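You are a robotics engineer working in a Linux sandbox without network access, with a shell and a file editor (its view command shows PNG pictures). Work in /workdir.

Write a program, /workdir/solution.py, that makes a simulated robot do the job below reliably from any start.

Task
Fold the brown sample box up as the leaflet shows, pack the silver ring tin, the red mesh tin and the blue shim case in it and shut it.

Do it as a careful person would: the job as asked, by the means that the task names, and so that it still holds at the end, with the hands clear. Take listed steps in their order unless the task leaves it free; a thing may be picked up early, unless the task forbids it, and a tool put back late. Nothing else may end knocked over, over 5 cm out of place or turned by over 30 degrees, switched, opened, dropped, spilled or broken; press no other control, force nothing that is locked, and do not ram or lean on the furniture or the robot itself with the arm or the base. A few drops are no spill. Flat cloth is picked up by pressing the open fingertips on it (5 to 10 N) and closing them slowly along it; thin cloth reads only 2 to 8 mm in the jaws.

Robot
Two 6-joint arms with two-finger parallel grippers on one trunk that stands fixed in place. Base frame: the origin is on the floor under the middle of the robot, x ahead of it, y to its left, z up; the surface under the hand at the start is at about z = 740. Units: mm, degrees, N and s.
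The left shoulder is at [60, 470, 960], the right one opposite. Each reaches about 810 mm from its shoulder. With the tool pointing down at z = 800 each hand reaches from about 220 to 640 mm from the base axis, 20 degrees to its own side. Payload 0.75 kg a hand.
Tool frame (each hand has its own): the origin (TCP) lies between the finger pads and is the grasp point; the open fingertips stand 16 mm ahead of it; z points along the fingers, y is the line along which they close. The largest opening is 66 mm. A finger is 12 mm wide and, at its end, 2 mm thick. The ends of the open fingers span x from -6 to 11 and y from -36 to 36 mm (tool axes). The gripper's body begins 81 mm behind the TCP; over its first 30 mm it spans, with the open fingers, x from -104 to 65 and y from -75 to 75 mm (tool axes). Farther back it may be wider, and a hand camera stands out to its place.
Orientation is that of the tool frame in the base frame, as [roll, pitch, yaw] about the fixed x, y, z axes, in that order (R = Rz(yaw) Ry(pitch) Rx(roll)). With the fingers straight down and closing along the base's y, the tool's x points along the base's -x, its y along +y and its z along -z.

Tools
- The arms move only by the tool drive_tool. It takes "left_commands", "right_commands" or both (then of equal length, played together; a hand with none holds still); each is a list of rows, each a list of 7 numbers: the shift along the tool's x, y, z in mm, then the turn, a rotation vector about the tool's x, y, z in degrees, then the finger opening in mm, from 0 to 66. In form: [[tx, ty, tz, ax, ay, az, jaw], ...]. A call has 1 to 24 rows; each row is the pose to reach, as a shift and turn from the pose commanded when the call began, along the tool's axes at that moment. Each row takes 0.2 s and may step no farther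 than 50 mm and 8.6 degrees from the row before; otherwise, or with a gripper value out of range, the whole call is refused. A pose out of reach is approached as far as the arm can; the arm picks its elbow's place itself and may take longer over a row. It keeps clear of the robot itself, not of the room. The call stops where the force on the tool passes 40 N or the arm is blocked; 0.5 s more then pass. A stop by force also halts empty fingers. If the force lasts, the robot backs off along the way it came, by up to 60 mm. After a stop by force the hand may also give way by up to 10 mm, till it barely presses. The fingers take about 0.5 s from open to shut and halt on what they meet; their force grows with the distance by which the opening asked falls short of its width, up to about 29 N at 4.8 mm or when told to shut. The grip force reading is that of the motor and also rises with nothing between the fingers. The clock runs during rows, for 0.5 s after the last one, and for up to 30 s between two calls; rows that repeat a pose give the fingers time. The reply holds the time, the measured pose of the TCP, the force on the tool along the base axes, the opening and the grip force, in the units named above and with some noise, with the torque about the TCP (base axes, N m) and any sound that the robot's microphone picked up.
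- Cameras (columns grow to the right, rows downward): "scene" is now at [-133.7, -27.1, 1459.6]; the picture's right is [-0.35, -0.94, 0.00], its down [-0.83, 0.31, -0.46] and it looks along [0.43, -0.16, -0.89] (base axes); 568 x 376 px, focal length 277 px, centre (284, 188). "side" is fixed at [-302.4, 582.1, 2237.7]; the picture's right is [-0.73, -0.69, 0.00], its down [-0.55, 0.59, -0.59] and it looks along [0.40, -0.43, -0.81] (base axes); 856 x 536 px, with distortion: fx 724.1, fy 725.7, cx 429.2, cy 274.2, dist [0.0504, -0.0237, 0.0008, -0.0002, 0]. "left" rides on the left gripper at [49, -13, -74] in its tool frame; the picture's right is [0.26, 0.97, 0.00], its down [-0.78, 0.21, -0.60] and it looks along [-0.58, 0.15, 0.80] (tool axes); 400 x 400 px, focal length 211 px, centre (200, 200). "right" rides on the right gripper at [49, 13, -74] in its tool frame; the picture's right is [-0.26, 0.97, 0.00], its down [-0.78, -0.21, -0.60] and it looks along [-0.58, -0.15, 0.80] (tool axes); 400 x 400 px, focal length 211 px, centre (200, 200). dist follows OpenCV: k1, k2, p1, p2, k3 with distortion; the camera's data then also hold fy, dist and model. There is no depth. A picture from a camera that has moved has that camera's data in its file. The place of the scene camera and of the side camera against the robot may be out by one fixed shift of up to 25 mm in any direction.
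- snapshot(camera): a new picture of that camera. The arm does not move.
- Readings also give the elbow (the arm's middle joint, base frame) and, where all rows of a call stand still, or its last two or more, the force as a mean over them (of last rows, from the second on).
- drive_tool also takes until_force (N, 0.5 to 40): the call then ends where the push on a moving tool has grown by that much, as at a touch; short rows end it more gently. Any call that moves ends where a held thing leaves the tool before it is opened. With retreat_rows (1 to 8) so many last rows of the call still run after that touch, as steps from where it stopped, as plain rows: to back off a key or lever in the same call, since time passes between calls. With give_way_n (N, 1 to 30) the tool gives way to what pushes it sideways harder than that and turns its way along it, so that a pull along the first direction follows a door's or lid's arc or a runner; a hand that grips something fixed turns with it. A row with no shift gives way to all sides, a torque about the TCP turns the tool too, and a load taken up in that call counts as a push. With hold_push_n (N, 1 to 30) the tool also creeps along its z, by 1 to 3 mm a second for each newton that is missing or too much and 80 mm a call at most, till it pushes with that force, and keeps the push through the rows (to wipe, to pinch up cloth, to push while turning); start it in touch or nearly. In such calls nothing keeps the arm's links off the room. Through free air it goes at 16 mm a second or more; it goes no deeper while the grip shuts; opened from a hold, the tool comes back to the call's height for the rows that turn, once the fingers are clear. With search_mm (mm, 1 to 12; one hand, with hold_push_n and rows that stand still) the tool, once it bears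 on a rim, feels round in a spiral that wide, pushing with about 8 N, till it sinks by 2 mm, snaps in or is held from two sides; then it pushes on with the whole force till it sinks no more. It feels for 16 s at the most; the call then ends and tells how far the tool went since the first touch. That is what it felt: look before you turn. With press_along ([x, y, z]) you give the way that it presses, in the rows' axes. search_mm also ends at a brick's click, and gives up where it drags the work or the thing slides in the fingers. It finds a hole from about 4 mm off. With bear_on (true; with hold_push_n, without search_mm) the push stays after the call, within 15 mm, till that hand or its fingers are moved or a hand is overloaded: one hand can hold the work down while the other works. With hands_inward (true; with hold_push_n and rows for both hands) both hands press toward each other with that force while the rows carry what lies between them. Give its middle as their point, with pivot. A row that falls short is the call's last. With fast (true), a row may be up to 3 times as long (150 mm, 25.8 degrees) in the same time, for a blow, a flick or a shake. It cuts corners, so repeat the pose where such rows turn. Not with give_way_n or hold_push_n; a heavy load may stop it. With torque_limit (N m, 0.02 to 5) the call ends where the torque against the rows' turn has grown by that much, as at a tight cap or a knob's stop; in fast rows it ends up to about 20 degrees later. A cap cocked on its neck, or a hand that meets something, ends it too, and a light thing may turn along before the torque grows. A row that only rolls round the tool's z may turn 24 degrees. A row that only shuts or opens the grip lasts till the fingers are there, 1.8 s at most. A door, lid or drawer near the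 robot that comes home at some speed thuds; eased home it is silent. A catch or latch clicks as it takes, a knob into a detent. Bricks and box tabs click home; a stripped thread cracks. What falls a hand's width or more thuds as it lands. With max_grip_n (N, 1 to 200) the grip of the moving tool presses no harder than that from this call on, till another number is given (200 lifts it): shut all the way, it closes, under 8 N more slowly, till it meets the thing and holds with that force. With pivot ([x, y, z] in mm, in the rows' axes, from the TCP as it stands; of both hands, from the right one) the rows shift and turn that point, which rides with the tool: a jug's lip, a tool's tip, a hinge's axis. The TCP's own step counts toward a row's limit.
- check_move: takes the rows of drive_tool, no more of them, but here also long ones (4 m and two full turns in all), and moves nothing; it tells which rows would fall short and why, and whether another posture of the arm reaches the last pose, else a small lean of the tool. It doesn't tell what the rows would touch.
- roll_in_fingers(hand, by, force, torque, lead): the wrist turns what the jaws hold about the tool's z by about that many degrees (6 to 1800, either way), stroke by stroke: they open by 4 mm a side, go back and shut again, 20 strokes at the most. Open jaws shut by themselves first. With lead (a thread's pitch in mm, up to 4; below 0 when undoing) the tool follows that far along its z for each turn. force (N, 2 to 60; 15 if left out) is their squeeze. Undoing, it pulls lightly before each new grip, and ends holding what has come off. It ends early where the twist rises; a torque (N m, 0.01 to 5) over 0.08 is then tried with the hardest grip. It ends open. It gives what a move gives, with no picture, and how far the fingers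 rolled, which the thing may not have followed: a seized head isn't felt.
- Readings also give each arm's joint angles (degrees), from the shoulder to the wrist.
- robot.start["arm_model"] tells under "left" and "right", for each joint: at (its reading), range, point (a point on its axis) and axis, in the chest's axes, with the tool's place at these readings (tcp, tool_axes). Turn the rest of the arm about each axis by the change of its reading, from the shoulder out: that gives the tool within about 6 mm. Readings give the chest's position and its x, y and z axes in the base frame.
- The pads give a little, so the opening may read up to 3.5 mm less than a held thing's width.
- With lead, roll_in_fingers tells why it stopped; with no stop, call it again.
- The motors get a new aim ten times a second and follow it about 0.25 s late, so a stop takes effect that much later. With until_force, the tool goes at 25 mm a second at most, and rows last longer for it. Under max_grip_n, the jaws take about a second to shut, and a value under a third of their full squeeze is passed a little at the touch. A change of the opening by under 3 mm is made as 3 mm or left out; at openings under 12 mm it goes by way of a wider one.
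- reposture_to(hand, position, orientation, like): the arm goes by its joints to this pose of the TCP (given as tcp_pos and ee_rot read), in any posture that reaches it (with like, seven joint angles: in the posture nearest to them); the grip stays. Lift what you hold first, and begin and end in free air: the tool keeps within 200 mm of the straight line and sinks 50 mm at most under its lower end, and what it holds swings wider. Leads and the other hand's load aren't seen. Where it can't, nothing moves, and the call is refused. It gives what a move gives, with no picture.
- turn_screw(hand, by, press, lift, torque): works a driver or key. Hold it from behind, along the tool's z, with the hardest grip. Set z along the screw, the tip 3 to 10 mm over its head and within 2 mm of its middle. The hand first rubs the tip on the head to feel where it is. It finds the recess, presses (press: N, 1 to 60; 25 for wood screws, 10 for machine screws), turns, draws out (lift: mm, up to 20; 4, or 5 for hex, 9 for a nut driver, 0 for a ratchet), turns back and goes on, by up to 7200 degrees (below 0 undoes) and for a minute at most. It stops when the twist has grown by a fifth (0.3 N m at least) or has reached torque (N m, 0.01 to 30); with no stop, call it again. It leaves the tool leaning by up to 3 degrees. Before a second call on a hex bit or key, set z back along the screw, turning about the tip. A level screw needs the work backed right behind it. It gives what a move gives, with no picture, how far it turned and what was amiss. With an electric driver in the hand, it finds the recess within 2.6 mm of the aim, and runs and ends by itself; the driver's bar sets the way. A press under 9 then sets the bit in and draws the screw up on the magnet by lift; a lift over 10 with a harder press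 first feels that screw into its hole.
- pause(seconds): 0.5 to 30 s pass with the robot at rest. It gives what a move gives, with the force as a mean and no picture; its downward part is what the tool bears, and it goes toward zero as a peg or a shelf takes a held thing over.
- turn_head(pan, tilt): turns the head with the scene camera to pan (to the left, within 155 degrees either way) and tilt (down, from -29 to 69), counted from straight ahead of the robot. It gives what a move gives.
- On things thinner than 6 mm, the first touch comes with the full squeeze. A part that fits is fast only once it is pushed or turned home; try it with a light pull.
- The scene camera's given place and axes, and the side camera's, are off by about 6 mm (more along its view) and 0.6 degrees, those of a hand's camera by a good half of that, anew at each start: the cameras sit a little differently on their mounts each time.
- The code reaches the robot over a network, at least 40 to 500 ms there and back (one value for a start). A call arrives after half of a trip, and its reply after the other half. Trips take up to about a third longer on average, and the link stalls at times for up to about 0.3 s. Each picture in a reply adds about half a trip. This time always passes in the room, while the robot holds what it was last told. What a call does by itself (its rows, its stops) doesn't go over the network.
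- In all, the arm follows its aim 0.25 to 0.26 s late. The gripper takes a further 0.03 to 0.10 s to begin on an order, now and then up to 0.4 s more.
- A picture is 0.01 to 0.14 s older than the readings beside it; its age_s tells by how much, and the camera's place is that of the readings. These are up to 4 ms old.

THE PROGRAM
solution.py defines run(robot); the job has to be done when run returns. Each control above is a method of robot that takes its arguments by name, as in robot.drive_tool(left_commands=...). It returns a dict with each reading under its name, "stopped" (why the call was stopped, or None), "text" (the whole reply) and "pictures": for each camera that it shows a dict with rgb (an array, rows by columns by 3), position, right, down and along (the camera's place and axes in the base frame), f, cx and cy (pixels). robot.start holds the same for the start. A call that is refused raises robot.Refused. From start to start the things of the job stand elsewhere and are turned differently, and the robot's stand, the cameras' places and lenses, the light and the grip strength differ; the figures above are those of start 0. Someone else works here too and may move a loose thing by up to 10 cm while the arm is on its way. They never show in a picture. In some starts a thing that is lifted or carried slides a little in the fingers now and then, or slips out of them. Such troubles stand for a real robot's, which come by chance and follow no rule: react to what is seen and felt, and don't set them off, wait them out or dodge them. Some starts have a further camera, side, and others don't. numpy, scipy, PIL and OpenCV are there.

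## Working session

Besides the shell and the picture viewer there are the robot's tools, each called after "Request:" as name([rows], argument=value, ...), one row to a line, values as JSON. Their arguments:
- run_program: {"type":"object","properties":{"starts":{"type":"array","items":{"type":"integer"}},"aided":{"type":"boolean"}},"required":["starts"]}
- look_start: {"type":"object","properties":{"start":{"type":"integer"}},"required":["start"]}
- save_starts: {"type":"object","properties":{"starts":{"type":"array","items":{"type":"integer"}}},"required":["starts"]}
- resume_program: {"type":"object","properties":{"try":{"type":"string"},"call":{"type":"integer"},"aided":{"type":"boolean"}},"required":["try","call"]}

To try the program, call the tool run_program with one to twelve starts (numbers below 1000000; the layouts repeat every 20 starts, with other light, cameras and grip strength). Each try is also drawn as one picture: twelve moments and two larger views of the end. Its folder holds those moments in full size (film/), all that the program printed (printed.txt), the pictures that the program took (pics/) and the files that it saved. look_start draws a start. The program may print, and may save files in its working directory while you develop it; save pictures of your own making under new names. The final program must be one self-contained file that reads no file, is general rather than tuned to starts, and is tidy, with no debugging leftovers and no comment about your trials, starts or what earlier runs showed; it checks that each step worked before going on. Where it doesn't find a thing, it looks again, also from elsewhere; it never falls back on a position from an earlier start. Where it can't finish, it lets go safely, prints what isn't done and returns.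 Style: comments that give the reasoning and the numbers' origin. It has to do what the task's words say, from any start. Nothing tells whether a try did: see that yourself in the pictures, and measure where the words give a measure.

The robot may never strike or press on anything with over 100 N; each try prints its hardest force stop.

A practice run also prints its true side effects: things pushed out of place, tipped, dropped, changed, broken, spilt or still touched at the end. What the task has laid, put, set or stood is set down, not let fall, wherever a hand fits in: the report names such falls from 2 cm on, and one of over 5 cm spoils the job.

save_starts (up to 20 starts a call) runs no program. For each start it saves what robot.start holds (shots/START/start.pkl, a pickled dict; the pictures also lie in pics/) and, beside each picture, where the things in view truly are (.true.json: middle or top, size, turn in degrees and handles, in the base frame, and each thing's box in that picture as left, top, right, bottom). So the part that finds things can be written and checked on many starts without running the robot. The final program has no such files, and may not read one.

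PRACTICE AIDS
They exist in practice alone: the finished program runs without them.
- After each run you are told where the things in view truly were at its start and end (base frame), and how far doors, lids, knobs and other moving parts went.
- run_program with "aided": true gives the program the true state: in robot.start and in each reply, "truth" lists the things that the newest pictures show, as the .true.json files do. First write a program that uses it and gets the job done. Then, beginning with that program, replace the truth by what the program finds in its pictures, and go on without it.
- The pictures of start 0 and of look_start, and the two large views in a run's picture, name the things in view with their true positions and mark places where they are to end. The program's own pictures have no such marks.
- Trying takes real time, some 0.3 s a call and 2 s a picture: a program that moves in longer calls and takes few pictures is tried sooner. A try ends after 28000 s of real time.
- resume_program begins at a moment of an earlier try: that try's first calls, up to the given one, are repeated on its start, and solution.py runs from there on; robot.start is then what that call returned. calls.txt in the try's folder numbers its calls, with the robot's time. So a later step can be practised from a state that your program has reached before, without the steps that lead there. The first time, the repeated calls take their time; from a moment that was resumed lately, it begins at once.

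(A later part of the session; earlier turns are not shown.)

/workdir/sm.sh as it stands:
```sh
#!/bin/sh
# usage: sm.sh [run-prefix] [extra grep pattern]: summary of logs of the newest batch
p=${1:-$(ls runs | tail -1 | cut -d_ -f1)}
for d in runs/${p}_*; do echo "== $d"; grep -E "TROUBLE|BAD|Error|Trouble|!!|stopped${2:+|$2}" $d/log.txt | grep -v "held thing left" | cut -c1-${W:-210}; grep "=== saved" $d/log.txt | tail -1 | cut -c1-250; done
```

Request:
run_program(starts=[4,7,8,9,10,11], aided=true)

```text
start 4: the program ran to its end; ended at 158 s after 76 calls; force stops 0; side effects: none; picture: runs/060_start4/film.png
truly, at the start (base frame, mm): brown sample box middle [360.0, -149.0, 741.0], turned -99.0 degrees; silver ring tin middle [274.0, 40.0, 749.0], turned -68.0 degrees; brown sample box inside top [362.0, -149.0, 743.0], turned -99.0 degrees; red mesh tin middle [314.0, -387.0, 749.0], turned -88.0 degrees; blue shim case middle [359.0, 65.0, 749.0], turned -75.0 degrees; brown sample box left side middle [378.0, -37.0, 741.0], turned to 0.0 degrees (shut 90.0, open 0.0); brown sample box left front ear middle [286.0, -23.0, 741.0], turned to -0.0 degrees (shut 90.0, open 0.0); brown sample box left back ear middle [467.0, -52.0, 741.0], turned to 0.0 degrees (shut 90.0, open 0.0); brown sample box front wall middle [271.0, -135.0, 741.0], turned to -0.0 degrees (shut 90.0, open 0.0); brown sample box wall top middle [246.0, -131.0, 741.0], turned to -0.0 degrees (shut 90.0, open 0.0); brown sample box inner wall middle [222.0, -127.0, 741.0], turned to 0.0 degrees (shut 90.0, open 0.0); brown sample box back wall middle [450.0, -163.0, 741.0], turned to -0.0 degrees (shut 90.0, open 0.0); brown sample box right side middle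 [343.0, -261.0, 741.0], turned to 0.0 degrees (shut 90.0, open 0.0); brown sample box left lid wing middle [553.0, -75.0, 741.0], turned to 0.0 degrees (shut 90.0, open 0.0); brown sample box right back ear middle [432.0, -275.0, 741.0], turned to 0.0 degrees (shut 90.0, open 0.0); brown sample box right front ear middle [251.0, -246.0, 741.0], turned to -0.0 degrees (shut 90.0, open 0.0)
truly, at the end (base frame, mm): brown sample box middle [360.0, -149.0, 741.0], turned -99.0 degrees; silver ring tin middle [274.0, 40.0, 749.0], turned -68.0 degrees; brown sample box inside top [362.0, -149.0, 743.0], turned -99.0 degrees; red mesh tin middle [314.0, -387.0, 749.0], turned -88.0 degrees; blue shim case middle [359.0, 65.0, 749.0], turned -75.0 degrees; brown sample box right front ear middle [251.0, -246.0, 741.0], turned to -0.0 degrees (shut 90.0, open 0.0); brown sample box right side middle [343.0, -261.0, 741.0], turned to 0.0 degrees (shut 90.0, open 0.0); brown sample box right back ear middle [432.0, -275.0, 741.0], turned to 0.0 degrees (shut 90.0, open 0.0); brown sample box front wall middle [271.0, -135.0, 741.0], turned to -0.0 degrees (shut 90.0, open 0.0); brown sample box wall top middle [246.0, -131.0, 741.0], turned to -0.0 degrees (shut 90.0, open 0.0); brown sample box inner wall middle [222.0, -127.0, 741.0], turned to 0.0 degrees (shut 90.0, open 0.0); brown sample box back wall middle [450.0, -163.0, 741.0], turned to -0.0 degrees (shut 90.0, open 0.0); brown sample box right lid wing middle [521.0, -279.0, 741.0], turned to 0.0 degrees (shut 90.0, open 0.0); brown sample box left front ear middle [286.0, -23.0, 741.0], turned to -0.0 degrees (shut 90.0, open 0.0); brown sample box left side middle [378.0, -37.0, 741.0], turned to 0.0 degrees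 (shut 90.0, open 0.0); brown sample box lid middle [534.0, -177.0, 741.0], turned to -0.0 degrees (shut 90.0, open 0.0)
truly, parts that move: brown sample box left side turns from 90 (shut) to 0 (open) degrees: 0 at the start, 0 to 0 on the way, 0 at the end; brown sample box left front ear turns from 90 (shut) to 0 (open) degrees: -0 at the start, -0 to -0 on the way, -0 at the end; brown sample box left back ear turns from 90 (shut) to 0 (open) degrees: 0 at the start, 0 to 0 on the way, 0 at the end; brown sample box front wall turns from 90 (shut) to 0 (open) degrees: -0 at the start, -0 to -0 on the way, -0 at the end; brown sample box wall top turns from 90 (shut) to 0 (open) degrees: -0 at the start, -0 to -0 on the way, -0 at the end; brown sample box inner wall turns from 90 (shut) to 0 (open) degrees: 0 at the start, 0 to 0 on the way, 0 at the end; brown sample box back wall turns from 90 (shut) to 0 (open) degrees: -0 at the start, -0 to -0 on the way, -0 at the end; brown sample box right side turns from 90 (shut) to 0 (open) degrees: 0 at the start, 0 to 0 on the way, 0 at the end
calibrate: the robot refused a move: row 1 steps farther than a row can; nothing moved
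calibrate: the robot refused a move: row 1 steps farther than a row can; nothing moved
calibrate: the robot refused a move: row 1 steps farther than a row can; nothing moved

start 7: the program ran to its end; ended at 1739 s after 621 calls; force stops 0; side effects: none; picture: runs/060_start7/film.png
truly, at the start (base frame, mm): brown sample box middle [356.0, -162.0, 741.0], turned -81.0 degrees; silver ring tin middle [305.0, 53.0, 749.0], turned -78.0 degrees; brown sample box inside top [358.0, -162.0, 743.0], turned -81.0 degrees; red mesh tin middle [225.0, -379.0, 749.0], turned -78.0 degrees; blue shim case middle [497.0, 74.0, 749.0], turned -96.0 degrees; brown sample box left side middle [338.0, -50.0, 741.0], turned to 0.0 degrees (shut 90.0, open 0.0); brown sample box left back ear middle [427.0, -36.0, 741.0], turned to 0.0 degrees (shut 90.0, open 0.0); brown sample box left front ear middle [247.0, -65.0, 741.0], turned to -0.0 degrees (shut 90.0, open 0.0); brown sample box left lid wing middle [517.0, -32.0, 741.0], turned to 0.0 degrees (shut 90.0, open 0.0); brown sample box back wall middle [446.0, -148.0, 741.0], turned to -0.0 degrees (shut 90.0, open 0.0); brown sample box right side middle [374.0, -274.0, 741.0], turned to 0.0 degrees (shut 90.0, open 0.0); brown sample box front wall middle [267.0, -176.0, 741.0], turned to -0.0 degrees (shut 90.0, open 0.0); brown sample box right front ear middle [283.0, -288.0, 741.0], turned to -0.0 degrees (shut 90.0, open 0.0); brown sample box wall top middle [242.0, -180.0, 741.0], turned to -0.0 degrees (shut 90.0, open 0.0); brown sample box right back ear middle [463.0, -259.0, 741.0], turned to 0.0 degrees (shut 90.0, open 0.0); brown sample box lid middle [530.0, -134.0, 741.0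], turned to -0.0 degrees (shut 90.0, open 0.0)
truly, at the end (base frame, mm): brown sample box middle [291.0, 90.0, 741.0], turned -41.0 degrees; silver ring tin middle [250.0, 110.0, 752.0], turned -53.0 degrees; brown sample box inside top [292.0, 91.0, 743.0], turned -41.0 degrees; red mesh tin middle [319.0, 44.0, 752.0], turned 4.0 degrees; blue shim case middle [315.0, 102.0, 752.0], turned -42.0 degrees; brown sample box left lid wing middle [281.0, 207.0, 835.0], turned to 102.8 degrees (shut 90.0, open 0.0); brown sample box lid flap middle [341.0, 149.0, 898.0], turned to 82.0 degrees (shut 90.0, open 0.0); brown sample box lid middle [355.0, 164.0, 833.0], turned to 53.7 degrees (shut 90.0, open 0.0); brown sample box left back ear middle [284.0, 185.0, 763.0], turned to 84.9 degrees (shut 90.0, open 0.0); brown sample box back wall middle [347.0, 155.0, 755.0], turned to 39.6 degrees (shut 90.0, open 0.0); brown sample box left side middle [221.0, 149.0, 763.0], turned to 89.4 degrees (shut 90.0, open 0.0); brown sample box right lid wing middle [409.0, 97.0, 835.0], turned to 96.6 degrees (shut 90.0, open 0.0); brown sample box right back ear middle [385.0, 97.0, 762.0], turned to 87.7 degrees (shut 90.0, open 0.0); brown sample box left front ear middle [199.0, 81.0, 763.0], turned to 89.5 degrees (shut 90.0, open 0.0); brown sample box wall top middle [248.0, 39.0, 785.0], turned to 89.2 degrees (shut 90.0, open 0.0); brown sample box inner wall middle [250.0, 42.0, 763.0], turned to 89.9 degrees (shut 90.0, open 0.0)
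truly, parts that move: brown sample box left side turns from 90 (shut) to 0 (open) degrees: 0 at the start, 0 to 147.4 on the way, 89.4 at the end; brown sample box left back ear turns from 90 (shut) to 0 (open) degrees: 0 at the start, -31.9 to 140.1 on the way, 84.9 at the end; brown sample box left front ear turns from 90 (shut) to 0 (open) degrees: -0 at the start, -31.9 to 142.1 on the way, 89.5 at the end; brown sample box left lid wing turns from 90 (shut) to 0 (open) degrees: 0 at the start, 0 to 172 on the way, 102.8 at the end; brown sample box back wall turns from 90 (shut) to 0 (open) degrees: -0 at the start, -0.6 to 90.6 on the way, 39.6 at the end; brown sample box right side turns from 90 (shut) to 0 (open) degrees: 0 at the start, 0 to 146.9 on the way, 91.8 at the end; brown sample box front wall turns from 90 (shut) to 0 (open) degrees: -0 at the start, -0.1 to 90.7 on the way, 89.3 at the end; brown sample box right front ear turns from 90 (shut) to 0 (open) degrees: -0 at the start, -29.3 to 138.5 on the way, 89.6 at the end
fold_front: a pose is out of the right arm's reach
fold_front: a pose is out of the right arm's reach
shut: the lid does not stay shut
shut: the box is not to be seen
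shut: the box is not to be seen

start 8: the program ran to its end; ended at 1600 s after 549 calls; force stops 0; side effects: none; picture: runs/060_start8/film.png
truly, at the start (base frame, mm): brown sample box middle [408.0, -148.0, 741.0], turned -109.0 degrees; silver ring tin middle [269.0, 112.0, 749.0], turned -74.0 degrees; brown sample box inside top [410.0, -148.0, 743.0], turned -109.0 degrees; red mesh tin middle [235.0, -368.0, 749.0], turned -123.0 degrees; blue shim case middle [526.0, 59.0, 749.0], turned -109.0 degrees; brown sample box left front ear middle [356.0, -11.0, 741.0], turned to -0.0 degrees (shut 90.0, open 0.0); brown sample box right side middle [372.0, -255.0, 741.0], turned to 0.0 degrees (shut 90.0, open 0.0); brown sample box left side middle [444.0, -40.0, 741.0], turned to 0.0 degrees (shut 90.0, open 0.0); brown sample box right back ear middle [457.0, -283.0, 741.0], turned to 0.0 degrees (shut 90.0, open 0.0); brown sample box right front ear middle [284.0, -225.0, 741.0], turned to -0.0 degrees (shut 90.0, open 0.0); brown sample box wall top middle [298.0, -111.0, 741.0], turned to -0.0 degrees (shut 90.0, open 0.0); brown sample box front wall middle [322.0, -119.0, 741.0], turned to -0.0 degrees (shut 90.0, open 0.0); brown sample box inner wall middle [275.0, -103.0, 741.0], turned to 0.0 degrees (shut 90.0, open 0.0); brown sample box back wall middle [494.0, -177.0, 741.0], turned to -0.0 degrees (shut 90.0, open 0.0); brown sample box right lid wing middle [545.0, -302.0, 741.0], turned to 0.0 degrees (shut 90.0, open 0.0); brown sample box left back ear middle [529.0, -69.0, 741.0], turned to 0.0 degrees (shut 90.0, open 0.0)
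truly, at the end (base frame, mm): brown sample box middle [297.0, -10.0, 741.0], turned -81.0 degrees; brown sample box inside top [299.0, -10.0, 743.0], turned -81.0 degrees; red mesh tin middle [290.0, -63.0, 752.0], turned -94.0 degrees; blue shim case middle [327.0, -10.0, 752.0], turned -80.0 degrees; brown sample box left lid wing middle [288.0, 76.0, 769.0], turned to 91.4 degrees (shut 90.0, open 0.0); brown sample box left side middle [283.0, 81.0, 763.0], turned to 89.4 degrees (shut 90.0, open 0.0); brown sample box left back ear middle [352.0, 67.0, 763.0], turned to 89.3 degrees (shut 90.0, open 0.0); brown sample box left front ear middle [222.0, 43.0, 763.0], turned to 89.5 degrees (shut 90.0, open 0.0); brown sample box lid middle [305.0, -9.0, 785.0], turned to 92.2 degrees (shut 90.0, open 0.0); brown sample box right side middle [312.0, -100.0, 763.0], turned to 89.4 degrees (shut 90.0, open 0.0); brown sample box right lid wing middle [316.0, -94.0, 769.0], turned to 94.0 degrees (shut 90.0, open 0.0); brown sample box right front ear middle [243.0, -84.0, 763.0], turned to 89.5 degrees (shut 90.0, open 0.0); brown sample box back wall middle [367.0, 1.0, 763.0], turned to 87.0 degrees (shut 90.0, open 0.0); brown sample box wall top middle [232.0, -21.0, 785.0], turned to 87.3 degrees (shut 90.0, open 0.0); brown sample box lid flap middle [240.0, -19.0, 769.0], turned to 87.1 degrees (shut 90.0, open 0.0); brown sample box inner wall middle [236.0, -20.0, 764.0], turned to 91.8 degrees (shut 90.0, open 0.0)
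truly, parts that move: brown sample box left front ear turns from 90 (shut) to 0 (open) degrees: -0 at the start, -31.7 to 142.7 on the way, 89.5 at the end; brown sample box right side turns from 90 (shut) to 0 (open) degrees: 0 at the start, 0 to 145 on the way, 89.4 at the end; brown sample box left side turns from 90 (shut) to 0 (open) degrees: 0 at the start, 0 to 147.4 on the way, 89.4 at the end; brown sample box right back ear turns from 90 (shut) to 0 (open) degrees: 0 at the start, -25 to 141.7 on the way, 89.3 at the end; brown sample box right front ear turns from 90 (shut) to 0 (open) degrees: -0 at the start, -25 to 139.9 on the way, 89.5 at the end; brown sample box wall top turns from 90 (shut) to 0 (open) degrees: -0 at the start, -0.3 to 97.9 on the way, 87.3 at the end; brown sample box front wall turns from 90 (shut) to 0 (open) degrees: -0 at the start, -0.1 to 90.9 on the way, 89.3 at the end; brown sample box inner wall turns from 90 (shut) to 0 (open) degrees: 0 at the start, -0.1 to 106.3 on the way, 91.8 at the end

start 9: the program ran to its end; ended at 1618 s after 564 calls; force stops 0; side effects: none; picture: runs/060_start9/film.png
truly, at the start (base frame, mm): brown sample box middle [325.0, -165.0, 741.0], turned -79.0 degrees; silver ring tin middle [277.0, 38.0, 749.0], turned -80.0 degrees; brown sample box inside top [327.0, -165.0, 743.0], turned -79.0 degrees; red mesh tin middle [280.0, -399.0, 749.0], turned -74.0 degrees; blue shim case middle [382.0, 138.0, 749.0], turned -104.0 degrees; brown sample box right side middle [347.0, -276.0, 741.0], turned to 0.0 degrees (shut 90.0, open 0.0); brown sample box right front ear middle [255.0, -294.0, 741.0], turned to -0.0 degrees (shut 90.0, open 0.0); brown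 sample box right back ear middle [435.0, -259.0, 741.0], turned to 0.0 degrees (shut 90.0, open 0.0); brown sample box left side middle [304.0, -54.0, 741.0], turned to 0.0 degrees (shut 90.0, open 0.0); brown sample box front wall middle [236.0, -182.0, 741.0], turned to -0.0 degrees (shut 90.0, open 0.0); brown sample box back wall middle [415.0, -148.0, 741.0], turned to -0.0 degrees (shut 90.0, open 0.0); brown sample box left front ear middle [213.0, -72.0, 741.0], turned to -0.0 degrees (shut 90.0, open 0.0); brown sample box left back ear middle [393.0, -38.0, 741.0], turned to 0.0 degrees (shut 90.0, open 0.0); brown sample box wall top middle [212.0, -187.0, 741.0], turned to -0.0 degrees (shut 90.0, open 0.0); brown sample box inner wall middle [188.0, -191.0, 741.0], turned to -0.0 degrees (shut 90.0, open 0.0); brown sample box right lid wing middle [521.0, -233.0, 741.0], turned to 0.0 degrees (shut 90.0, open 0.0)
truly, at the end (base frame, mm): brown sample box middle [290.0, 0.0, 741.0], turned -79.0 degrees; silver ring tin middle [268.0, 45.0, 752.0], turned -110.0 degrees; brown sample box inside top [292.0, 1.0, 743.0], turned -79.0 degrees; red mesh tin middle [285.0, -53.0, 752.0], turned -45.0 degrees; blue shim case middle [318.0, 2.0, 752.0], turned -79.0 degrees; brown sample box left side middle [273.0, 90.0, 763.0], turned to 89.4 degrees (shut 90.0, open 0.0); brown sample box left lid wing middle [279.0, 83.0, 770.0], turned to 101.4 degrees (shut 90.0, open 0.0); brown sample box left back ear middle [342.0, 79.0, 763.0], turned to 89.3 degrees (shut 90.0, open 0.0); brown sample box left front ear middle [213.0, 51.0, 763.0], turned to 89.5 degrees (shut 90.0, open 0.0); brown sample box lid middle [297.0, 2.0, 785.0], turned to 92.2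 degrees (shut 90.0, open 0.0); brown sample box back wall middle [359.0, 13.0, 763.0], turned to 87.0 degrees (shut 90.0, open 0.0); brown sample box right side middle [308.0, -90.0, 763.0], turned to 89.6 degrees (shut 90.0, open 0.0); brown sample box right lid wing middle [310.0, -81.0, 770.0], turned to 102.7 degrees (shut 90.0, open 0.0); brown sample box wall top middle [225.0, -12.0, 785.0], turned to 87.6 degrees (shut 90.0, open 0.0); brown sample box right front ear middle [238.0, -76.0, 763.0], turned to 89.5 degrees (shut 90.0, open 0.0); brown sample box lid flap middle [234.0, -11.0, 769.0], turned to 87.1 degrees (shut 90.0, open 0.0)
truly, parts that move: brown sample box right side turns from 90 (shut) to 0 (open) degrees: 0 at the start, 0 to 148.3 on the way, 89.6 at the end; brown sample box right front ear turns from 90 (shut) to 0 (open) degrees: -0 at the start, -35.7 to 141.8 on the way, 89.5 at the end; brown sample box right back ear turns from 90 (shut) to 0 (open) degrees: 0 at the start, -35.7 to 146.8 on the way, 89.3 at the end; brown sample box left side turns from 90 (shut) to 0 (open) degrees: 0 at the start, 0 to 144.9 on the way, 89.4 at the end; brown sample box front wall turns from 90 (shut) to 0 (open) degrees: -0 at the start, -0.1 to 91.1 on the way, 89.3 at the end; brown sample box back wall turns from 90 (shut) to 0 (open) degrees: -0 at the start, -0.7 to 90.6 on the way, 87 at the end; brown sample box left front ear turns from 90 (shut) to 0 (open) degrees: -0 at the start, -24.7 to 141.1 on the way, 89.5 at the end; brown sample box left back ear turns from 90 (shut) to 0 (open) degrees: 0 at the start, -24.7 to 141 on the way, 89.3 at the end
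fold_front: a pose is out of the right arm's reach

start 10: the program ran to its end; ended at 1587 s after 526 calls; force stops 0; side effects: none; picture: runs/060_start10/film.png
truly, at the start (base frame, mm): brown sample box middle [324.0, -160.0, 741.0], turned -86.0 degrees; silver ring tin middle [245.0, 66.0, 749.0], turned -106.0 degrees; brown sample box inside top [326.0, -159.0, 743.0], turned -86.0 degrees; red mesh tin middle [239.0, -352.0, 749.0], turned -112.0 degrees; blue shim case middle [418.0, 80.0, 749.0], turned -67.0 degrees; brown sample box right side middle [332.0, -272.0, 741.0], turned to 0.0 degrees (shut 90.0, open 0.0); brown sample box right back ear middle [422.0, -266.0, 741.0], turned to 0.0 degrees (shut 90.0, open 0.0); sample box leaflet middle [576.0, -540.0, 873.0], turned -83.0 degrees; brown sample box right front ear middle [240.0, -279.0, 741.0], turned to -0.0 degrees (shut 90.0, open 0.0); brown sample box left side middle [316.0, -47.0, 741.0], turned to 0.0 degrees (shut 90.0, open 0.0); brown sample box left front ear middle [223.0, -54.0, 741.0], turned to -0.0 degrees (shut 90.0, open 0.0); brown sample box right lid wing middle [510.0, -249.0, 741.0], turned to 0.0 degrees (shut 90.0, open 0.0); brown sample box left back ear middle [405.0, -40.0, 741.0], turned to 0.0 degrees (shut 90.0, open 0.0); brown sample box front wall middle [233.0, -166.0, 741.0], turned to -0.0 degrees (shut 90.0, open 0.0); brown sample box back wall middle [414.0, -153.0, 741.0], turned to -0.0 degrees (shut 90.0, open 0.0); brown sample box wall top middle [208.0, -168.0, 741.0], turned to -0.0 degrees (shut 90.0, open 0.0)
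truly, at the end (base frame, mm): brown sample box middle [299.0, -3.0, 741.0], turned -79.0 degrees; silver ring tin middle [275.0, 43.0, 752.0], turned -107.0 degrees; brown sample box inside top [301.0, -3.0, 743.0], turned -79.0 degrees; red mesh tin middle [293.0, -59.0, 752.0], turned -82.0 degrees; blue shim case middle [329.0, -2.0, 752.0], turned -78.0 degrees; brown sample box left lid wing middle [287.0, 81.0, 771.0], turned to 95.4 degrees (shut 90.0, open 0.0); brown sample box left side middle [282.0, 87.0, 763.0], turned to 89.4 degrees (shut 90.0, open 0.0); brown sample box left back ear middle [351.0, 75.0, 763.0], turned to 89.3 degrees (shut 90.0, open 0.0); brown sample box left front ear middle [222.0, 48.0, 763.0], turned to 89.6 degrees (shut 90.0, open 0.0); brown sample box lid middle [307.0, -2.0, 787.0], turned to 91.2 degrees (shut 90.0, open 0.0); brown sample box right side middle [317.0, -93.0, 763.0], turned to 89.4 degrees (shut 90.0, open 0.0); brown sample box back wall middle [368.0, 10.0, 763.0], turned to 86.9 degrees (shut 90.0, open 0.0); brown sample box right lid wing middle [320.0, -86.0, 771.0], turned to 95.2 degrees (shut 90.0, open 0.0); brown sample box wall top middle [235.0, -16.0, 785.0], turned to 76.4 degrees (shut 90.0, open 0.0); brown sample box right front ear middle [247.0, -79.0, 763.0], turned to 89.6 degrees (shut 90.0, open 0.0); brown sample box lid flap middle [243.0, -14.0, 771.0], turned to 87.9 degrees (shut 90.0, open 0.0)
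truly, parts that move: brown sample box right side turns from 90 (shut) to 0 (open) degrees: 0 at the start, 0 to 147.8 on the way, 89.4 at the end; brown sample box right back ear turns from 90 (shut) to 0 (open) degrees: 0 at the start, -33.7 to 140.2 on the way, 89.3 at the end; brown sample box right front ear turns from 90 (shut) to 0 (open) degrees: -0 at the start, -33.8 to 140.7 on the way, 89.6 at the end; brown sample box left side turns from 90 (shut) to 0 (open) degrees: 0 at the start, 0 to 148.1 on the way, 89.4 at the end; brown sample box left front ear turns from 90 (shut) to 0 (open) degrees: -0 at the start, -35 to 147.5 on the way, 89.6 at the end; brown sample box right lid wing turns from 90 (shut) to 0 (open) degrees: 0 at the start, 0 to 159.9 on the way, 95.2 at the end; brown sample box left back ear turns from 90 (shut) to 0 (open) degrees: 0 at the start, -35 to 140.5 on the way, 89.3 at the end; brown sample box front wall turns from 90 (shut) to 0 (open) degrees: -0 at the start, -0.1 to 90.6 on the way, 89.5 at the end

start 11: the program ran to its end; ended at 153 s after 87 calls; force stops 0; side effects: none; picture: runs/060_start11/film.png
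truly, at the start (base frame, mm): brown sample box middle [314.0, -179.0, 741.0], turned -62.0 degrees; silver ring tin middle [223.0, 87.0, 749.0], turned -93.0 degrees; brown sample box inside top [316.0, -178.0, 743.0], turned -62.0 degrees; red mesh tin middle [247.0, -387.0, 749.0], turned -98.0 degrees; blue shim case middle [449.0, 100.0, 749.0], turned -47.0 degrees; brown sample box left back ear middle [339.0, -37.0, 741.0], turned to 0.0 degrees (shut 90.0, open 0.0); brown sample box left side middle [260.0, -80.0, 741.0], turned to 0.0 degrees (shut 90.0, open 0.0); brown sample box right side middle [368.0, -278.0, 741.0], turned to 0.0 degrees (shut 90.0, open 0.0); brown sample box right front ear middle [286.0, -323.0, 741.0], turned to -0.0 degrees (shut 90.0, open 0.0); brown sample box left lid wing middle [422.0, -3.0, 741.0], turned to 0.0 degrees (shut 90.0, open 0.0); brown sample box left front ear middle [179.0, -124.0, 741.0], turned to -0.0 degrees (shut 90.0, open 0.0); brown sample box front wall middle [234.0, -222.0, 741.0], turned to -0.0 degrees (shut 90.0, open 0.0); brown sample box right back ear middle [447.0, -235.0, 741.0], turned to 0.0 degrees (shut 90.0, open 0.0); brown sample box back wall middle [394.0, -136.0, 741.0], turned to -0.0 degrees (shut 90.0, open 0.0); brown sample box wall top middle [212.0, -234.0, 741.0], turned to -0.0 degrees (shut 90.0, open 0.0); brown sample box inner wall middle [191.0, -246.0, 741.0], turned to -0.0 degrees (shut 90.0, open 0.0)
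truly, at the end (base frame, mm): brown sample box middle [314.0, -179.0, 741.0], turned -62.0 degrees; silver ring tin middle [223.0, 87.0, 749.0], turned -93.0 degrees; brown sample box inside top [316.0, -178.0, 743.0], turned -62.0 degrees; red mesh tin middle [247.0, -387.0, 749.0], turned -98.0 degrees; blue shim case middle [449.0, 100.0, 749.0], turned -47.0 degrees; brown sample box right front ear middle [286.0, -323.0, 741.0], turned to -0.0 degrees (shut 90.0, open 0.0); brown sample box left back ear middle [339.0, -37.0, 741.0], turned to 0.0 degrees (shut 90.0, open 0.0); brown sample box left side middle [260.0, -80.0, 741.0], turned to 0.0 degrees (shut 90.0, open 0.0); brown sample box wall top middle [212.0, -234.0, 741.0], turned to -0.0 degrees (shut 90.0, open 0.0); brown sample box inner wall middle [191.0, -246.0, 741.0], turned to -0.0 degrees (shut 90.0, open 0.0); brown sample box front wall middle [234.0, -222.0, 741.0], turned to -0.0 degrees (shut 90.0, open 0.0); brown sample box right side middle [368.0, -278.0, 741.0], turned to 0.0 degrees (shut 90.0, open 0.0); brown sample box left lid wing middle [422.0, -3.0, 741.0], turned to 0.0 degrees (shut 90.0, open 0.0); brown sample box back wall middle [394.0, -136.0, 741.0], turned to -0.0 degrees (shut 90.0, open 0.0); brown sample box left front ear middle [179.0, -124.0, 741.0], turned to -0.0 degrees (shut 90.0, open 0.0); brown sample box lid middle [469.0, -95.0, 741.0], turned to -0.0 degrees (shut 90.0, open 0.0)
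truly, parts that move: brown sample box left back ear turns from 90 (shut) to 0 (open) degrees: 0 at the start, 0 to 0 on the way, 0 at the end; brown sample box left side turns from 90 (shut) to 0 (open) degrees: 0 at the start, 0 to 0 on the way, 0 at the end; brown sample box right side turns from 90 (shut) to 0 (open) degrees: 0 at the start, 0 to 0 on the way, 0 at the end; brown sample box right front ear turns from 90 (shut) to 0 (open) degrees: -0 at the start, -0 to -0 on the way, -0 at the end; brown sample box left lid wing turns from 90 (shut) to 0 (open) degrees: 0 at the start, 0 to 0 on the way, 0 at the end; brown sample box left front ear turns from 90 (shut) to 0 (open) degrees: -0 at the start, -0 to -0 on the way, -0 at the end; brown sample box front wall turns from 90 (shut) to 0 (open) degrees: -0 at the start, -0 to -0 on the way, -0 at the end; brown sample box right back ear turns from 90 (shut) to 0 (open) degrees: 0 at the start, 0 to 0 on the way, 0 at the end
calibrate: the robot refused a move: row 1 steps farther than a row can; nothing moved
calibrate: the robot refused a move: row 1 steps farther than a row can; nothing moved
calibrate: the robot refused a move: row 1 steps farther than a row can; nothing moved
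```

```bash
cd /workdir; ./sm.sh 060 | cut -c1-200; for s in 4 11; do echo "=== $s"; head -30 runs/060_start$s/log.txt | cut -c1-220; head -8 runs/060_start$s/calls.txt | cut -c1-200; done
```

```text
== runs/060_start10
[276] gauge {'top': (24, 35, 9.7)} BAD
[293] gauge {'front': (25, 24, 23.5), 'top': (54, 54, 29.9)} BAD
[304] gauge {'front': (52, 50, 51.9), 'top': (54, 52, 26.6)} BAD
[323]   !! drive_tool ['heard: click, click']
[526] === saved s17 call 526 t 1586.7 T[299, -3, 741] 11 t0 back=87 flap=88 front=90? inner=102? lbe=89 lfe=90 ls=89 lw=95 lid=91 rbe=89? rfe=90 rs=89 rw=95 top=76
== runs/060_start11
[30] TROUBLE calibrate the robot refused a move: row 1 steps farther than a row can; nothing moved T[314, -179, 741] 28 t0 
[53] TROUBLE calibrate the robot refused a move: row 1 steps farther than a row can; nothing moved T[314, -179, 741] 28 t0 
[82] TROUBLE calibrate the robot refused a move: row 1 steps farther than a row can; nothing moved T[314, -179, 741] 28 t0 
    raise Trouble(f"the robot refused a move: {refusal}") from refusal
sol.Trouble: the robot refused a move: row 1 steps farther than a row can; nothing moved
== runs/060_start4
[10] TROUBLE calibrate the robot refused a move: row 1 steps farther than a row can; nothing moved T[360, -149, 741] -9 t0 
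[40] TROUBLE calibrate the robot refused a move: row 1 steps farther than a row can; nothing moved T[360, -149, 741] -9 t0 
[71] TROUBLE calibrate the robot refused a move: row 1 steps farther than a row can; nothing moved T[360, -149, 741] -9 t0 
    raise Trouble(f"the robot refused a move: {refusal}") from refusal
sol.Trouble: the robot refused a move: row 1 steps farther than a row can; nothing moved
== runs/060_start7
[182] gauge {'right side': (85, 84, 75.7), 'right front ear': (84, 92, 82.0)} BAD
[275] TROUBLE fold_front a pose is out of the right arm's reach T[442, -41, 741] 13 t0 inner=4 lbe=82 lfe=84 ls=88 rbe=86 rfe=82 rs=87 top=23
[287] TROUBLE fold_front a pose is out of the right arm's reach T[449, -43, 741] 13 t0 inner=4 lbe=82 lfe=84 ls=88 rbe=86 rfe=82 rs=87 top=23
[312] gauge {'front': (25, 36, 25.2), 'top': (54, 42, 54.8)} BAD
[337]   !! drive_tool ['heard: click, click']
[405] gauge {'back': (12, 10, 13.7), 'flap': (67, 78, 59.8)} BAD
[561] gauge {'back': (88, 78, 56.1), 'lid': (90, 41, 59.0)} BAD
[563] TROUBLE shut the lid does not stay shut T[293, -5, 741] 10 t0 back=53 flap=82 front=89 inner=89 lbe=86 lfe=90 ls=89 lw=103 lid=56 rbe=89? rfe=90? rs=90? rw=97 top=90
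[567] gauge {'back': (78, 68, 52.7)} BAD
[606] TROUBLE shut the box is not to be seen T[286, 51, 741] 36 t0 back=44? flap=82 front=89 inner=90 lbe=86? lfe=90 ls=89 lw=103 lid=43 rbe=88? rfe=90 rs=92 rw=97 top=89
[609] gauge {'back': (88, 54, 40.2)} BAD
[613] gauge {'back': (54, 89, 39.5)} BAD
[617] gauge {'back': (89, 87, 39.6)} BAD
[619] TROUBLE shut the box is not to be seen T[291, 90, 741] 49 t0 back=40 flap=82 front=89 inner=90 lbe=86? lfe=90? ls=89? lw=103 lid=54 rbe=88 rfe=90 rs=92 rw=97 top=89
    raise Trouble("the box is not to be seen")
sol.Trouble: the box is not to be seen
[584] === saved backstop call 584 t 1653.3 T[285, 42, 741] 32 t0 back=47 flap=82 front=89 inner=90 lbe=86? lfe=90 ls=89? lw=103? lid=55 rbe=128 rfe=90 rs=91 rw=102 top=89
== runs/060_start8
[168] gauge {'left side': (87, 89, 77.3), 'left front ear': (84, 84, 84.7)} BAD
[186] gauge {'right side': (85, 76, 76.0), 'right front ear': (84, 92, 82.9)} BAD
[315] gauge {'front': (25, 30, 24.8), 'top': (54, 48, 56.5)} BAD
[344]   !! drive_tool ['heard: click, click']
[406] gauge {'back': (15, 12, 15.7), 'flap': (67, 73, 59.1)} BAD
[549] === saved s17 call 549 t 1599.9 T[297, -10, 741] 9 t0 back=87 flap=87 front=89? inner=92? lbe=89 lfe=90 ls=89 lw=91 lid=92 rbe=89? rfe=90 rs=89 rw=94 top=87
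== runs/060_start9
[290] TROUBLE fold_front a pose is out of the right arm's reach T[446, -37, 741] 14 t0 inner=2 lbe=83 lfe=84 ls=86 rbe=87 rfe=84 rs=88 top=20
[339]   !! drive_tool ['heard: click, click']
[564] === saved s17 call 564 t 1617.7 T[290, 0, 741] 11 t0 back=87 flap=87 front=89? inner=91? lbe=89 lfe=90 ls=89 lw=101 lid=92 rbe=89? rfe=90 rs=90 rw=103 top=88
=== 4
[0] ###### 0 finding the box
[10] view right 184 [-39.2  23.3   1.3] [ 368.2 -157.5   -8.2]
[10] TROUBLE calibrate the robot refused a move: row 1 steps farther than a row can; nothing moved T[360, -149, 741] -9 t0 
[20] view right 185 [ 0.6  1.5 -0. ] [ 368.4 -157.4   -8.2]
[22] view right 129 [ 4.  -1.7 -0.2] [ 370.1 -156.6   -9.3]
[24] view right 145 [-0.6  0.2 -0.3] [ 368.4 -157.8   -9.2]
[26] view right 110 [-0.2 -0.6 -0.8] [ 368.2 -158.    -9.2]
[28] view right 167 [-1.5  0.1 -0.4] [ 370.1 -156.4   -9.3]
[30] view right 94 [-1.5  3.5  1.1] [ 369.1 -157.5   -9.5]
[33] view right 133 [-0.   0.1 -0.4] [ 369.3 -157.4   -9.5]
[34] right [ 0.9  0.2 -0.  -5.3 -1.7  0.6] [ 1.   1.9  3.   0.1  0.1 -0.3] [0.7 1.  1.1 1.  1.  1.8 0.9]
[40] view left 174 [-24.5  -4.7  -1.2] [ 362.9 -151.1   -8.3]
[40] TROUBLE calibrate the robot refused a move: row 1 steps farther than a row can; nothing moved T[360, -149, 741] -9 t0 
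[51] view right 184 [-3.1 -2.   0.1] [ 368.4 -157.4   -8.2]
[53] view right 131 [ 4.1 -1.5 -0.5] [ 371.1 -156.    -9.4]
[55] view right 146 [-0.5 -0.1 -0.4] [ 369.  -157.5   -9.3]
[57] view right 112 [-0.2 -1.2 -1. ] [ 368.3 -157.9   -9.3]
[59] view right 164 [-1.1  0.3 -0.6] [ 370.  -156.5   -9.4]
[61] view right 91 [-1.7  3.2  1. ] [ 369.2 -157.5   -9.5]
[64] view right 135 [-0.4  0.3 -0.1] [ 369.4 -157.4   -9.5]
[65] right [ 0.9  0.2 -0.  -5.4 -1.7  0.8] [ 1.   1.9  3.   0.1  0.1 -0.3] [0.7 1.  1.1 0.9 0.6 1.7 1.1]
[71] view left 175 [-23.9  -4.7  -1.5] [ 363.  -151.2   -8.4]
[71] TROUBLE calibrate the robot refused a move: row 1 steps farther than a row can; nothing moved T[360, -149, 741] -9 t0 
[72] ir/dev/harness.py", line 63, in play
    if callable(st): st(j);save(st.__name__.strip('<>'))
                     ~~^^^
  File "/workdir/dev/harness.py", line 85, in f
    name,step,*args=j.steps()[k];note('######',k,name);j.persist(step,*args,tries=tries)
                                                       ~~~~~~~~~^^^^^^^^^^^^^^^^^^^^^^^^
  File "/workdir/dev/sol.py", line 1064, in persist
1 3.0 s reposture_to
2 4.9 s reposture_to
3 6.7 s turn_head
4 7.2 s snapshot
5 11.7 s drive_tool
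6 12.2 s snapshot
7 14.3 s drive_tool
8 14.8 s snapshot
=== 11
[0] ###### 0 finding the box
[10] view right 148 [ -4.1 -23.5   0.1] [ 314.2 -177.9   30.6]
[12] view right 126 [ 3.8 -4.3 -0.9] [ 320.6 -175.1   28.9]
[14] view right 151 [ 0.9  0.3 -0.4] [ 318.9 -176.1   28.9]
[17] view right 149 [ 1.  -1.1 -1.2] [ 319.  -175.3   28.5]
[19] view right 159 [0.3 0.2 0.9] [ 317.7 -176.6   28.5]
[21] view right 105 [-0.6  0.2  0.4] [ 317.5 -176.8   28.5]
[23] view right 83 [-0.2  1.6 -0.1] [ 317.5 -176.9   28.5]
[24] right [ 0.   0.  -0.2  1.1 -1.2  3.3] [ 3.4  2.2  1.3 -0.1 -0.1  0.1] [1.  1.  0.9 1.4 0.5 0.5 0.9]
[30] view left 188 [-20.9 -18.7  -2.2] [ 317.  -176.7   28.6]
[30] TROUBLE calibrate the robot refused a move: row 1 steps farther than a row can; nothing moved T[314, -179, 741] 28 t0 
[40] view right 147 [ 4.  -5.2 -0.1] [ 313.5 -177.2   30.6]
[42] view right 125 [ 2.4 -3.2 -0.5] [ 320.5 -174.6   28.5]
[44] view right 149 [ 0.4  1.3 -0.2] [ 319.1 -176.    28.8]
[46] view right 144 [ 1.2 -1.  -1. ] [ 319.  -175.3   28.5]
[48] view right 162 [0.2 0.2 1. ] [ 317.5 -176.7   28.5]
[50] view right 108 [-0.8 -0.4 -0.1] [ 318.  -176.3   28.5]
[52] view right 82 [-0.4  2.2 -0.5] [ 317.9 -176.4   28.5]
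[53] right [ 0.   0.1 -0.4  1.1 -1.2  3.3] [ 3.4  2.2  1.3 -0.1 -0.   0.1] [1.3 1.2 1.1 1.4 0.6 0.7 0.8]
[53] TROUBLE calibrate the robot refused a move: row 1 steps farther than a row can; nothing moved T[314, -179, 741] 28 t0 
[63] view right 146 [-3.4  1.3 -0.8] [ 313.1 -177.2   30.5]
[65] view right 128 [ 2.5 -3.4 -0.4] [ 319.8 -174.9   28.4]
[67] view right 150 [-0.2  1.4 -0.1] [ 318.7 -176.2   28.7]
[69] view right 144 [ 0.8 -0.8 -0.8] [ 318.9 -175.6   28.4]
[71] view right 160 [0.5 0.1 1.1] [ 317.  -177.3   28.4]
[73] view right 104 [-0.3 -0.6  0. ] [ 317.1 -177.1   28.5]
[75] view right 83 [-0.3  2.3 -0.3] [ 317.  -177.2   28.5]
[76] right [ 0.  -0.1 -0.1  1.1 -1.2  3.3] [ 3.4  2.2  1.3 -0.1 -0.   0.1] [1.2 1.3 0.9 1.5 0.6 0.5 0.9]
[82] view left 188 [-21.3 -19.6  -1.7] [ 316.2 -176.5   28.7]
[82] TROUBLE calibrate the robot refused a move: row 1 steps farther than a row can; nothing moved T[314, -179, 741] 28 t0 
1 2.5 s reposture_to
2 4.2 s reposture_to
3 5.4 s turn_head
4 5.7 s snapshot
5 9.7 s drive_tool
6 10.0 s snapshot
7 11.6 s drive_tool
8 11.8 s snapshot
```

```bash
cd /workdir; F='s/ F \[[^]]*\]//; s/(lbe|lfe|ls|rbe|rfe|rs)=[-0-9]+\?? ?//g'; awk '/###### 8/,/###### 9/' runs/060_start10/log.txt | grep -v locate | sed -E "$F" | cut -c1-160; for s in 7 8 9 10; do echo "== $s"; grep -E "kinked r|bench r|let go r" runs/060_start$s/log.txt | tail -3 | sed -E 's/(lbe|lfe|ls|rbe|rfe|rs)=[-0-9]+\?? ?//g' | cut -c1-170; done
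```

```text
[248] ###### 8 the front wall
[253] slid l tip [73.8 58.   6.1] err [7.4 4.8 2.3] jaw 0.0 T[449, -38, 741] 14 t0 
[253] slid r tip [-70.  -78.    4.1] err [ 5.4 -1.1  0.2] jaw 0.0 T[449, -38, 741] 14 t0 
[264] gauge {'front': (0, 2, 0.0), 'top': (0, 0, -0.0)} 
[271] bench r tip [-146.5  -16.     7.1] err [-1.6 -1.   2.7] jaw 39.7 T[447, -40, 741] 15 t0 
[273] kinked r tip [-110.7  -16.7   50. ] err [ 6.2 -1.7  2.5] jaw 40.8 T[449, -39, 741] 15 t0 inner=48 top=25
[275] let go r tip [-155.8  -14.3   46.5] err [-0.9  0.7 -0.9] jaw 40.5 T[449, -39, 741] 15 t0 inner=32 top=10
[276] gauge {'top': (24, 35, 9.7)} BAD
[281] === saved kinked call 281 t 850.2 T[448, -39, 741] 15 t0 inner=32 top=10
[281] travel crease_roll 1 25
[284] forked r tip [-112.1  -32.6    7.1] err [0.9 9.4 2.1] jaw 17.3 T[448, -39, 741] 16 t0 front=4 inner=55 top=22
[285] pinched 20.2 r tip [-115.6  -33.4    6.4] err [-2.6  8.6  1.4] jaw 5.4 T[448, -39, 741] 16 t0 front=2 inner=56 top=32
[287] held r tip [-114.8  -34.2    8. ] err [-2.8  7.8  2. ] jaw 5.1 T[448, -39, 741] 16 t0 front=2 inner=58 top=55
[289] lifted r tip [-97.7 -34.   40.5] err [-0.7  8.   3.5] jaw 3.0 T[448, -39, 741] 16 t0 front=47 inner=31 top=38
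[290] released r tip [-103.   -42.5   83.9] err [ 0.  -0.5 -1.1] jaw 29.7 T[448, -39, 741] 16 t0 front=24 inner=32 top=30
[293] gauge {'front': (25, 24, 23.5), 'top': (54, 54, 29.9)} BAD
[295] === saved creased call 295 t 905.1 T[447, -39, 741] 16 t0 front=24 inner=32 top=30
[295] travel raise_front 1 38.27
[299] up r tip [-40.7 -41.2  45.1] err [1.5 3.  0.7] jaw 65.9 T[447, -40, 741] 16 t0 front=91 inner=32 top=27
[300] up r tip [-40.  -41.3  44.9] err [2.3 2.8 0.5] jaw 65.9 T[447, -39, 741] 16 t0 front=91 inner=32 top=27
[304] gauge {'front': (52, 50, 51.9), 'top': (54, 52, 26.6)} BAD
[306] === saved raised call 306 t 950.1 T[447, -40, 741] 16 t0 front=52 inner=32 top=27
[309] roll r tip [-69.  -41.4  47.8] err [ 1.3 -1.5 -0.3] jaw 48.3 T[446, -40, 741] 16 t0 front=73 inner=49 top=47
[312] roll r tip [-51.6 -40.6  47.9] err [-0.1 -0.5  0.6] jaw 44.6 T[446, -40, 741] 16 t0 front=91 inner=42 top=39
[313] roll r tip [-54.3 -42.2  33.3] err [-3.7 -0.9 -2.5] jaw 42.1 T[446, -40, 741] 16 t0 front=91 inner=59 top=56
[314] roll r tip [-56.7 -42.6  22. ] err [-1.9 -0.3 -1.4] jaw 31.1 T[446, -40, 741] 16 t0 front=91 inner=70 top=73
[315]   !! drive_tool ['stopped in row 2 (right hand): the held thing left the tool; the commanded pose is now the measured one']
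[317]   !! drive_tool ['stopped in row 4 (right hand): the held thing left the tool; the commanded pose is now the measured one']
[319] low r tip [-60.2 -43.3   4.3] err [-1.7 -1.3 -2.7] jaw 25.1 T[446, -41, 741] 16 t0 front=88 inner=80 top=79
[320] pinched 20.1 r tip [-67.8 -42.9   4.8] err [-2.3 -0.9 -2.2] jaw 8.4 T[446, -41, 741] 16 t0 front=90 inner=109 top=71
[321] eased 11.7 r tip [-68.  -42.9   4.8] err [-2.5 -0.9 -2.2] jaw 8.9 T[446, -41, 741] 16 t0 front=90 inner=108 top=72
[322] free r tip [-67.3 -41.1  56.6] err [-1.8  0.9 -2.4] jaw 23.8 T[445, -41, 741] 16 t0 front=90 inner=107 top=72
[323]   !! drive_tool ['heard: click, click']
[324] pressed r tip [-63.4 -43.4  55.5] err [ 0.1 -1.4 -3.5] jaw 0.0 T[445, -41, 741] 16 t0 front=89 inner=97 top=82
[331] === saved s08 call 331 t 1023.5 T[448, -42, 742] 16 t0 front=89 inner=97 top=82
[331] ###### 9 the back wall's crease
== 7
[265] bench r tip [-145.2  -15.2    6.3] err [-0.3 -0.2  1.8] F [-1.6 -0.1  7.4] jaw 40.1 T[442, -41, 741] 13 t0 
[267] kinked r tip [-115.8  -14.9   48. ] err [1.1 0.1 1.5] F [-18.5  -7.   15.1] jaw 41.8 T[443, -41, 741] 13 t0 inner=16 top=46
[269] let go r tip [-155.   -16.7   46.2] err [-0.1 -1.7 -0.3] F [ 6.2  5.4 -2.7] jaw 40.1 T[443, -41, 741] 13 t0 inner=4 top=23
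== 8
[293] bench r tip [-146.4  -15.9    6.8] err [-1.6 -0.9  2.4] F [-3.4 -3.7 11.6] jaw 40.1 T[438, -45, 741] 14 t0 
[295] kinked r tip [-117.9  -15.1   44.4] err [-1.  -0.1 -2.7] F [-19.6  -7.6  13.2] jaw 41.5 T[440, -44, 741] 14 t0 inner=14 top=40
[297] let go r tip [-154.   -15.6   46.2] err [ 0.9 -0.6 -0.8] F [ 6.5  5.9 -3.9] jaw 40.0 T[440, -43, 741] 14 t0 top=20
== 9
[280] bench r tip [-145.5  -15.8    7.3] err [-0.6 -0.8  2.8] F [-1.7 -0.8  8.6] jaw 39.8 T[444, -38, 741] 14 t0 
[282] kinked r tip [-117.4  -15.7   46.6] err [-0.5 -0.7 -0.9] F [-18.7  -8.2  12.7] jaw 41.8 T[446, -37, 741] 14 t0 inner=15 top=42
[284] let go r tip [-154.5  -15.8   46.6] err [ 0.4 -0.8 -0.9] F [ 5.7  6.4 -3.3] jaw 40.5 T[446, -37, 741] 14 t0 inner=2 top=20
== 10
[271] bench r tip [-146.5  -16.     7.1] err [-1.6 -1.   2.7] F [-2.5 -2.  10.3] jaw 39.7 T[447, -40, 741] 15 t0 
[273] kinked r tip [-110.7  -16.7   50. ] err [ 6.2 -1.7  2.5] F [-13.2  -4.8  13.7] jaw 40.8 T[449, -39, 741] 15 t0 inner=48 top=25
[275] let go r tip [-155.8  -14.3   46.5] err [-0.9  0.7 -0.9] F [ 5.9  6.1 -4.6] jaw 40.5 T[449, -39, 741] 15 t0 inner=32 top=10
```

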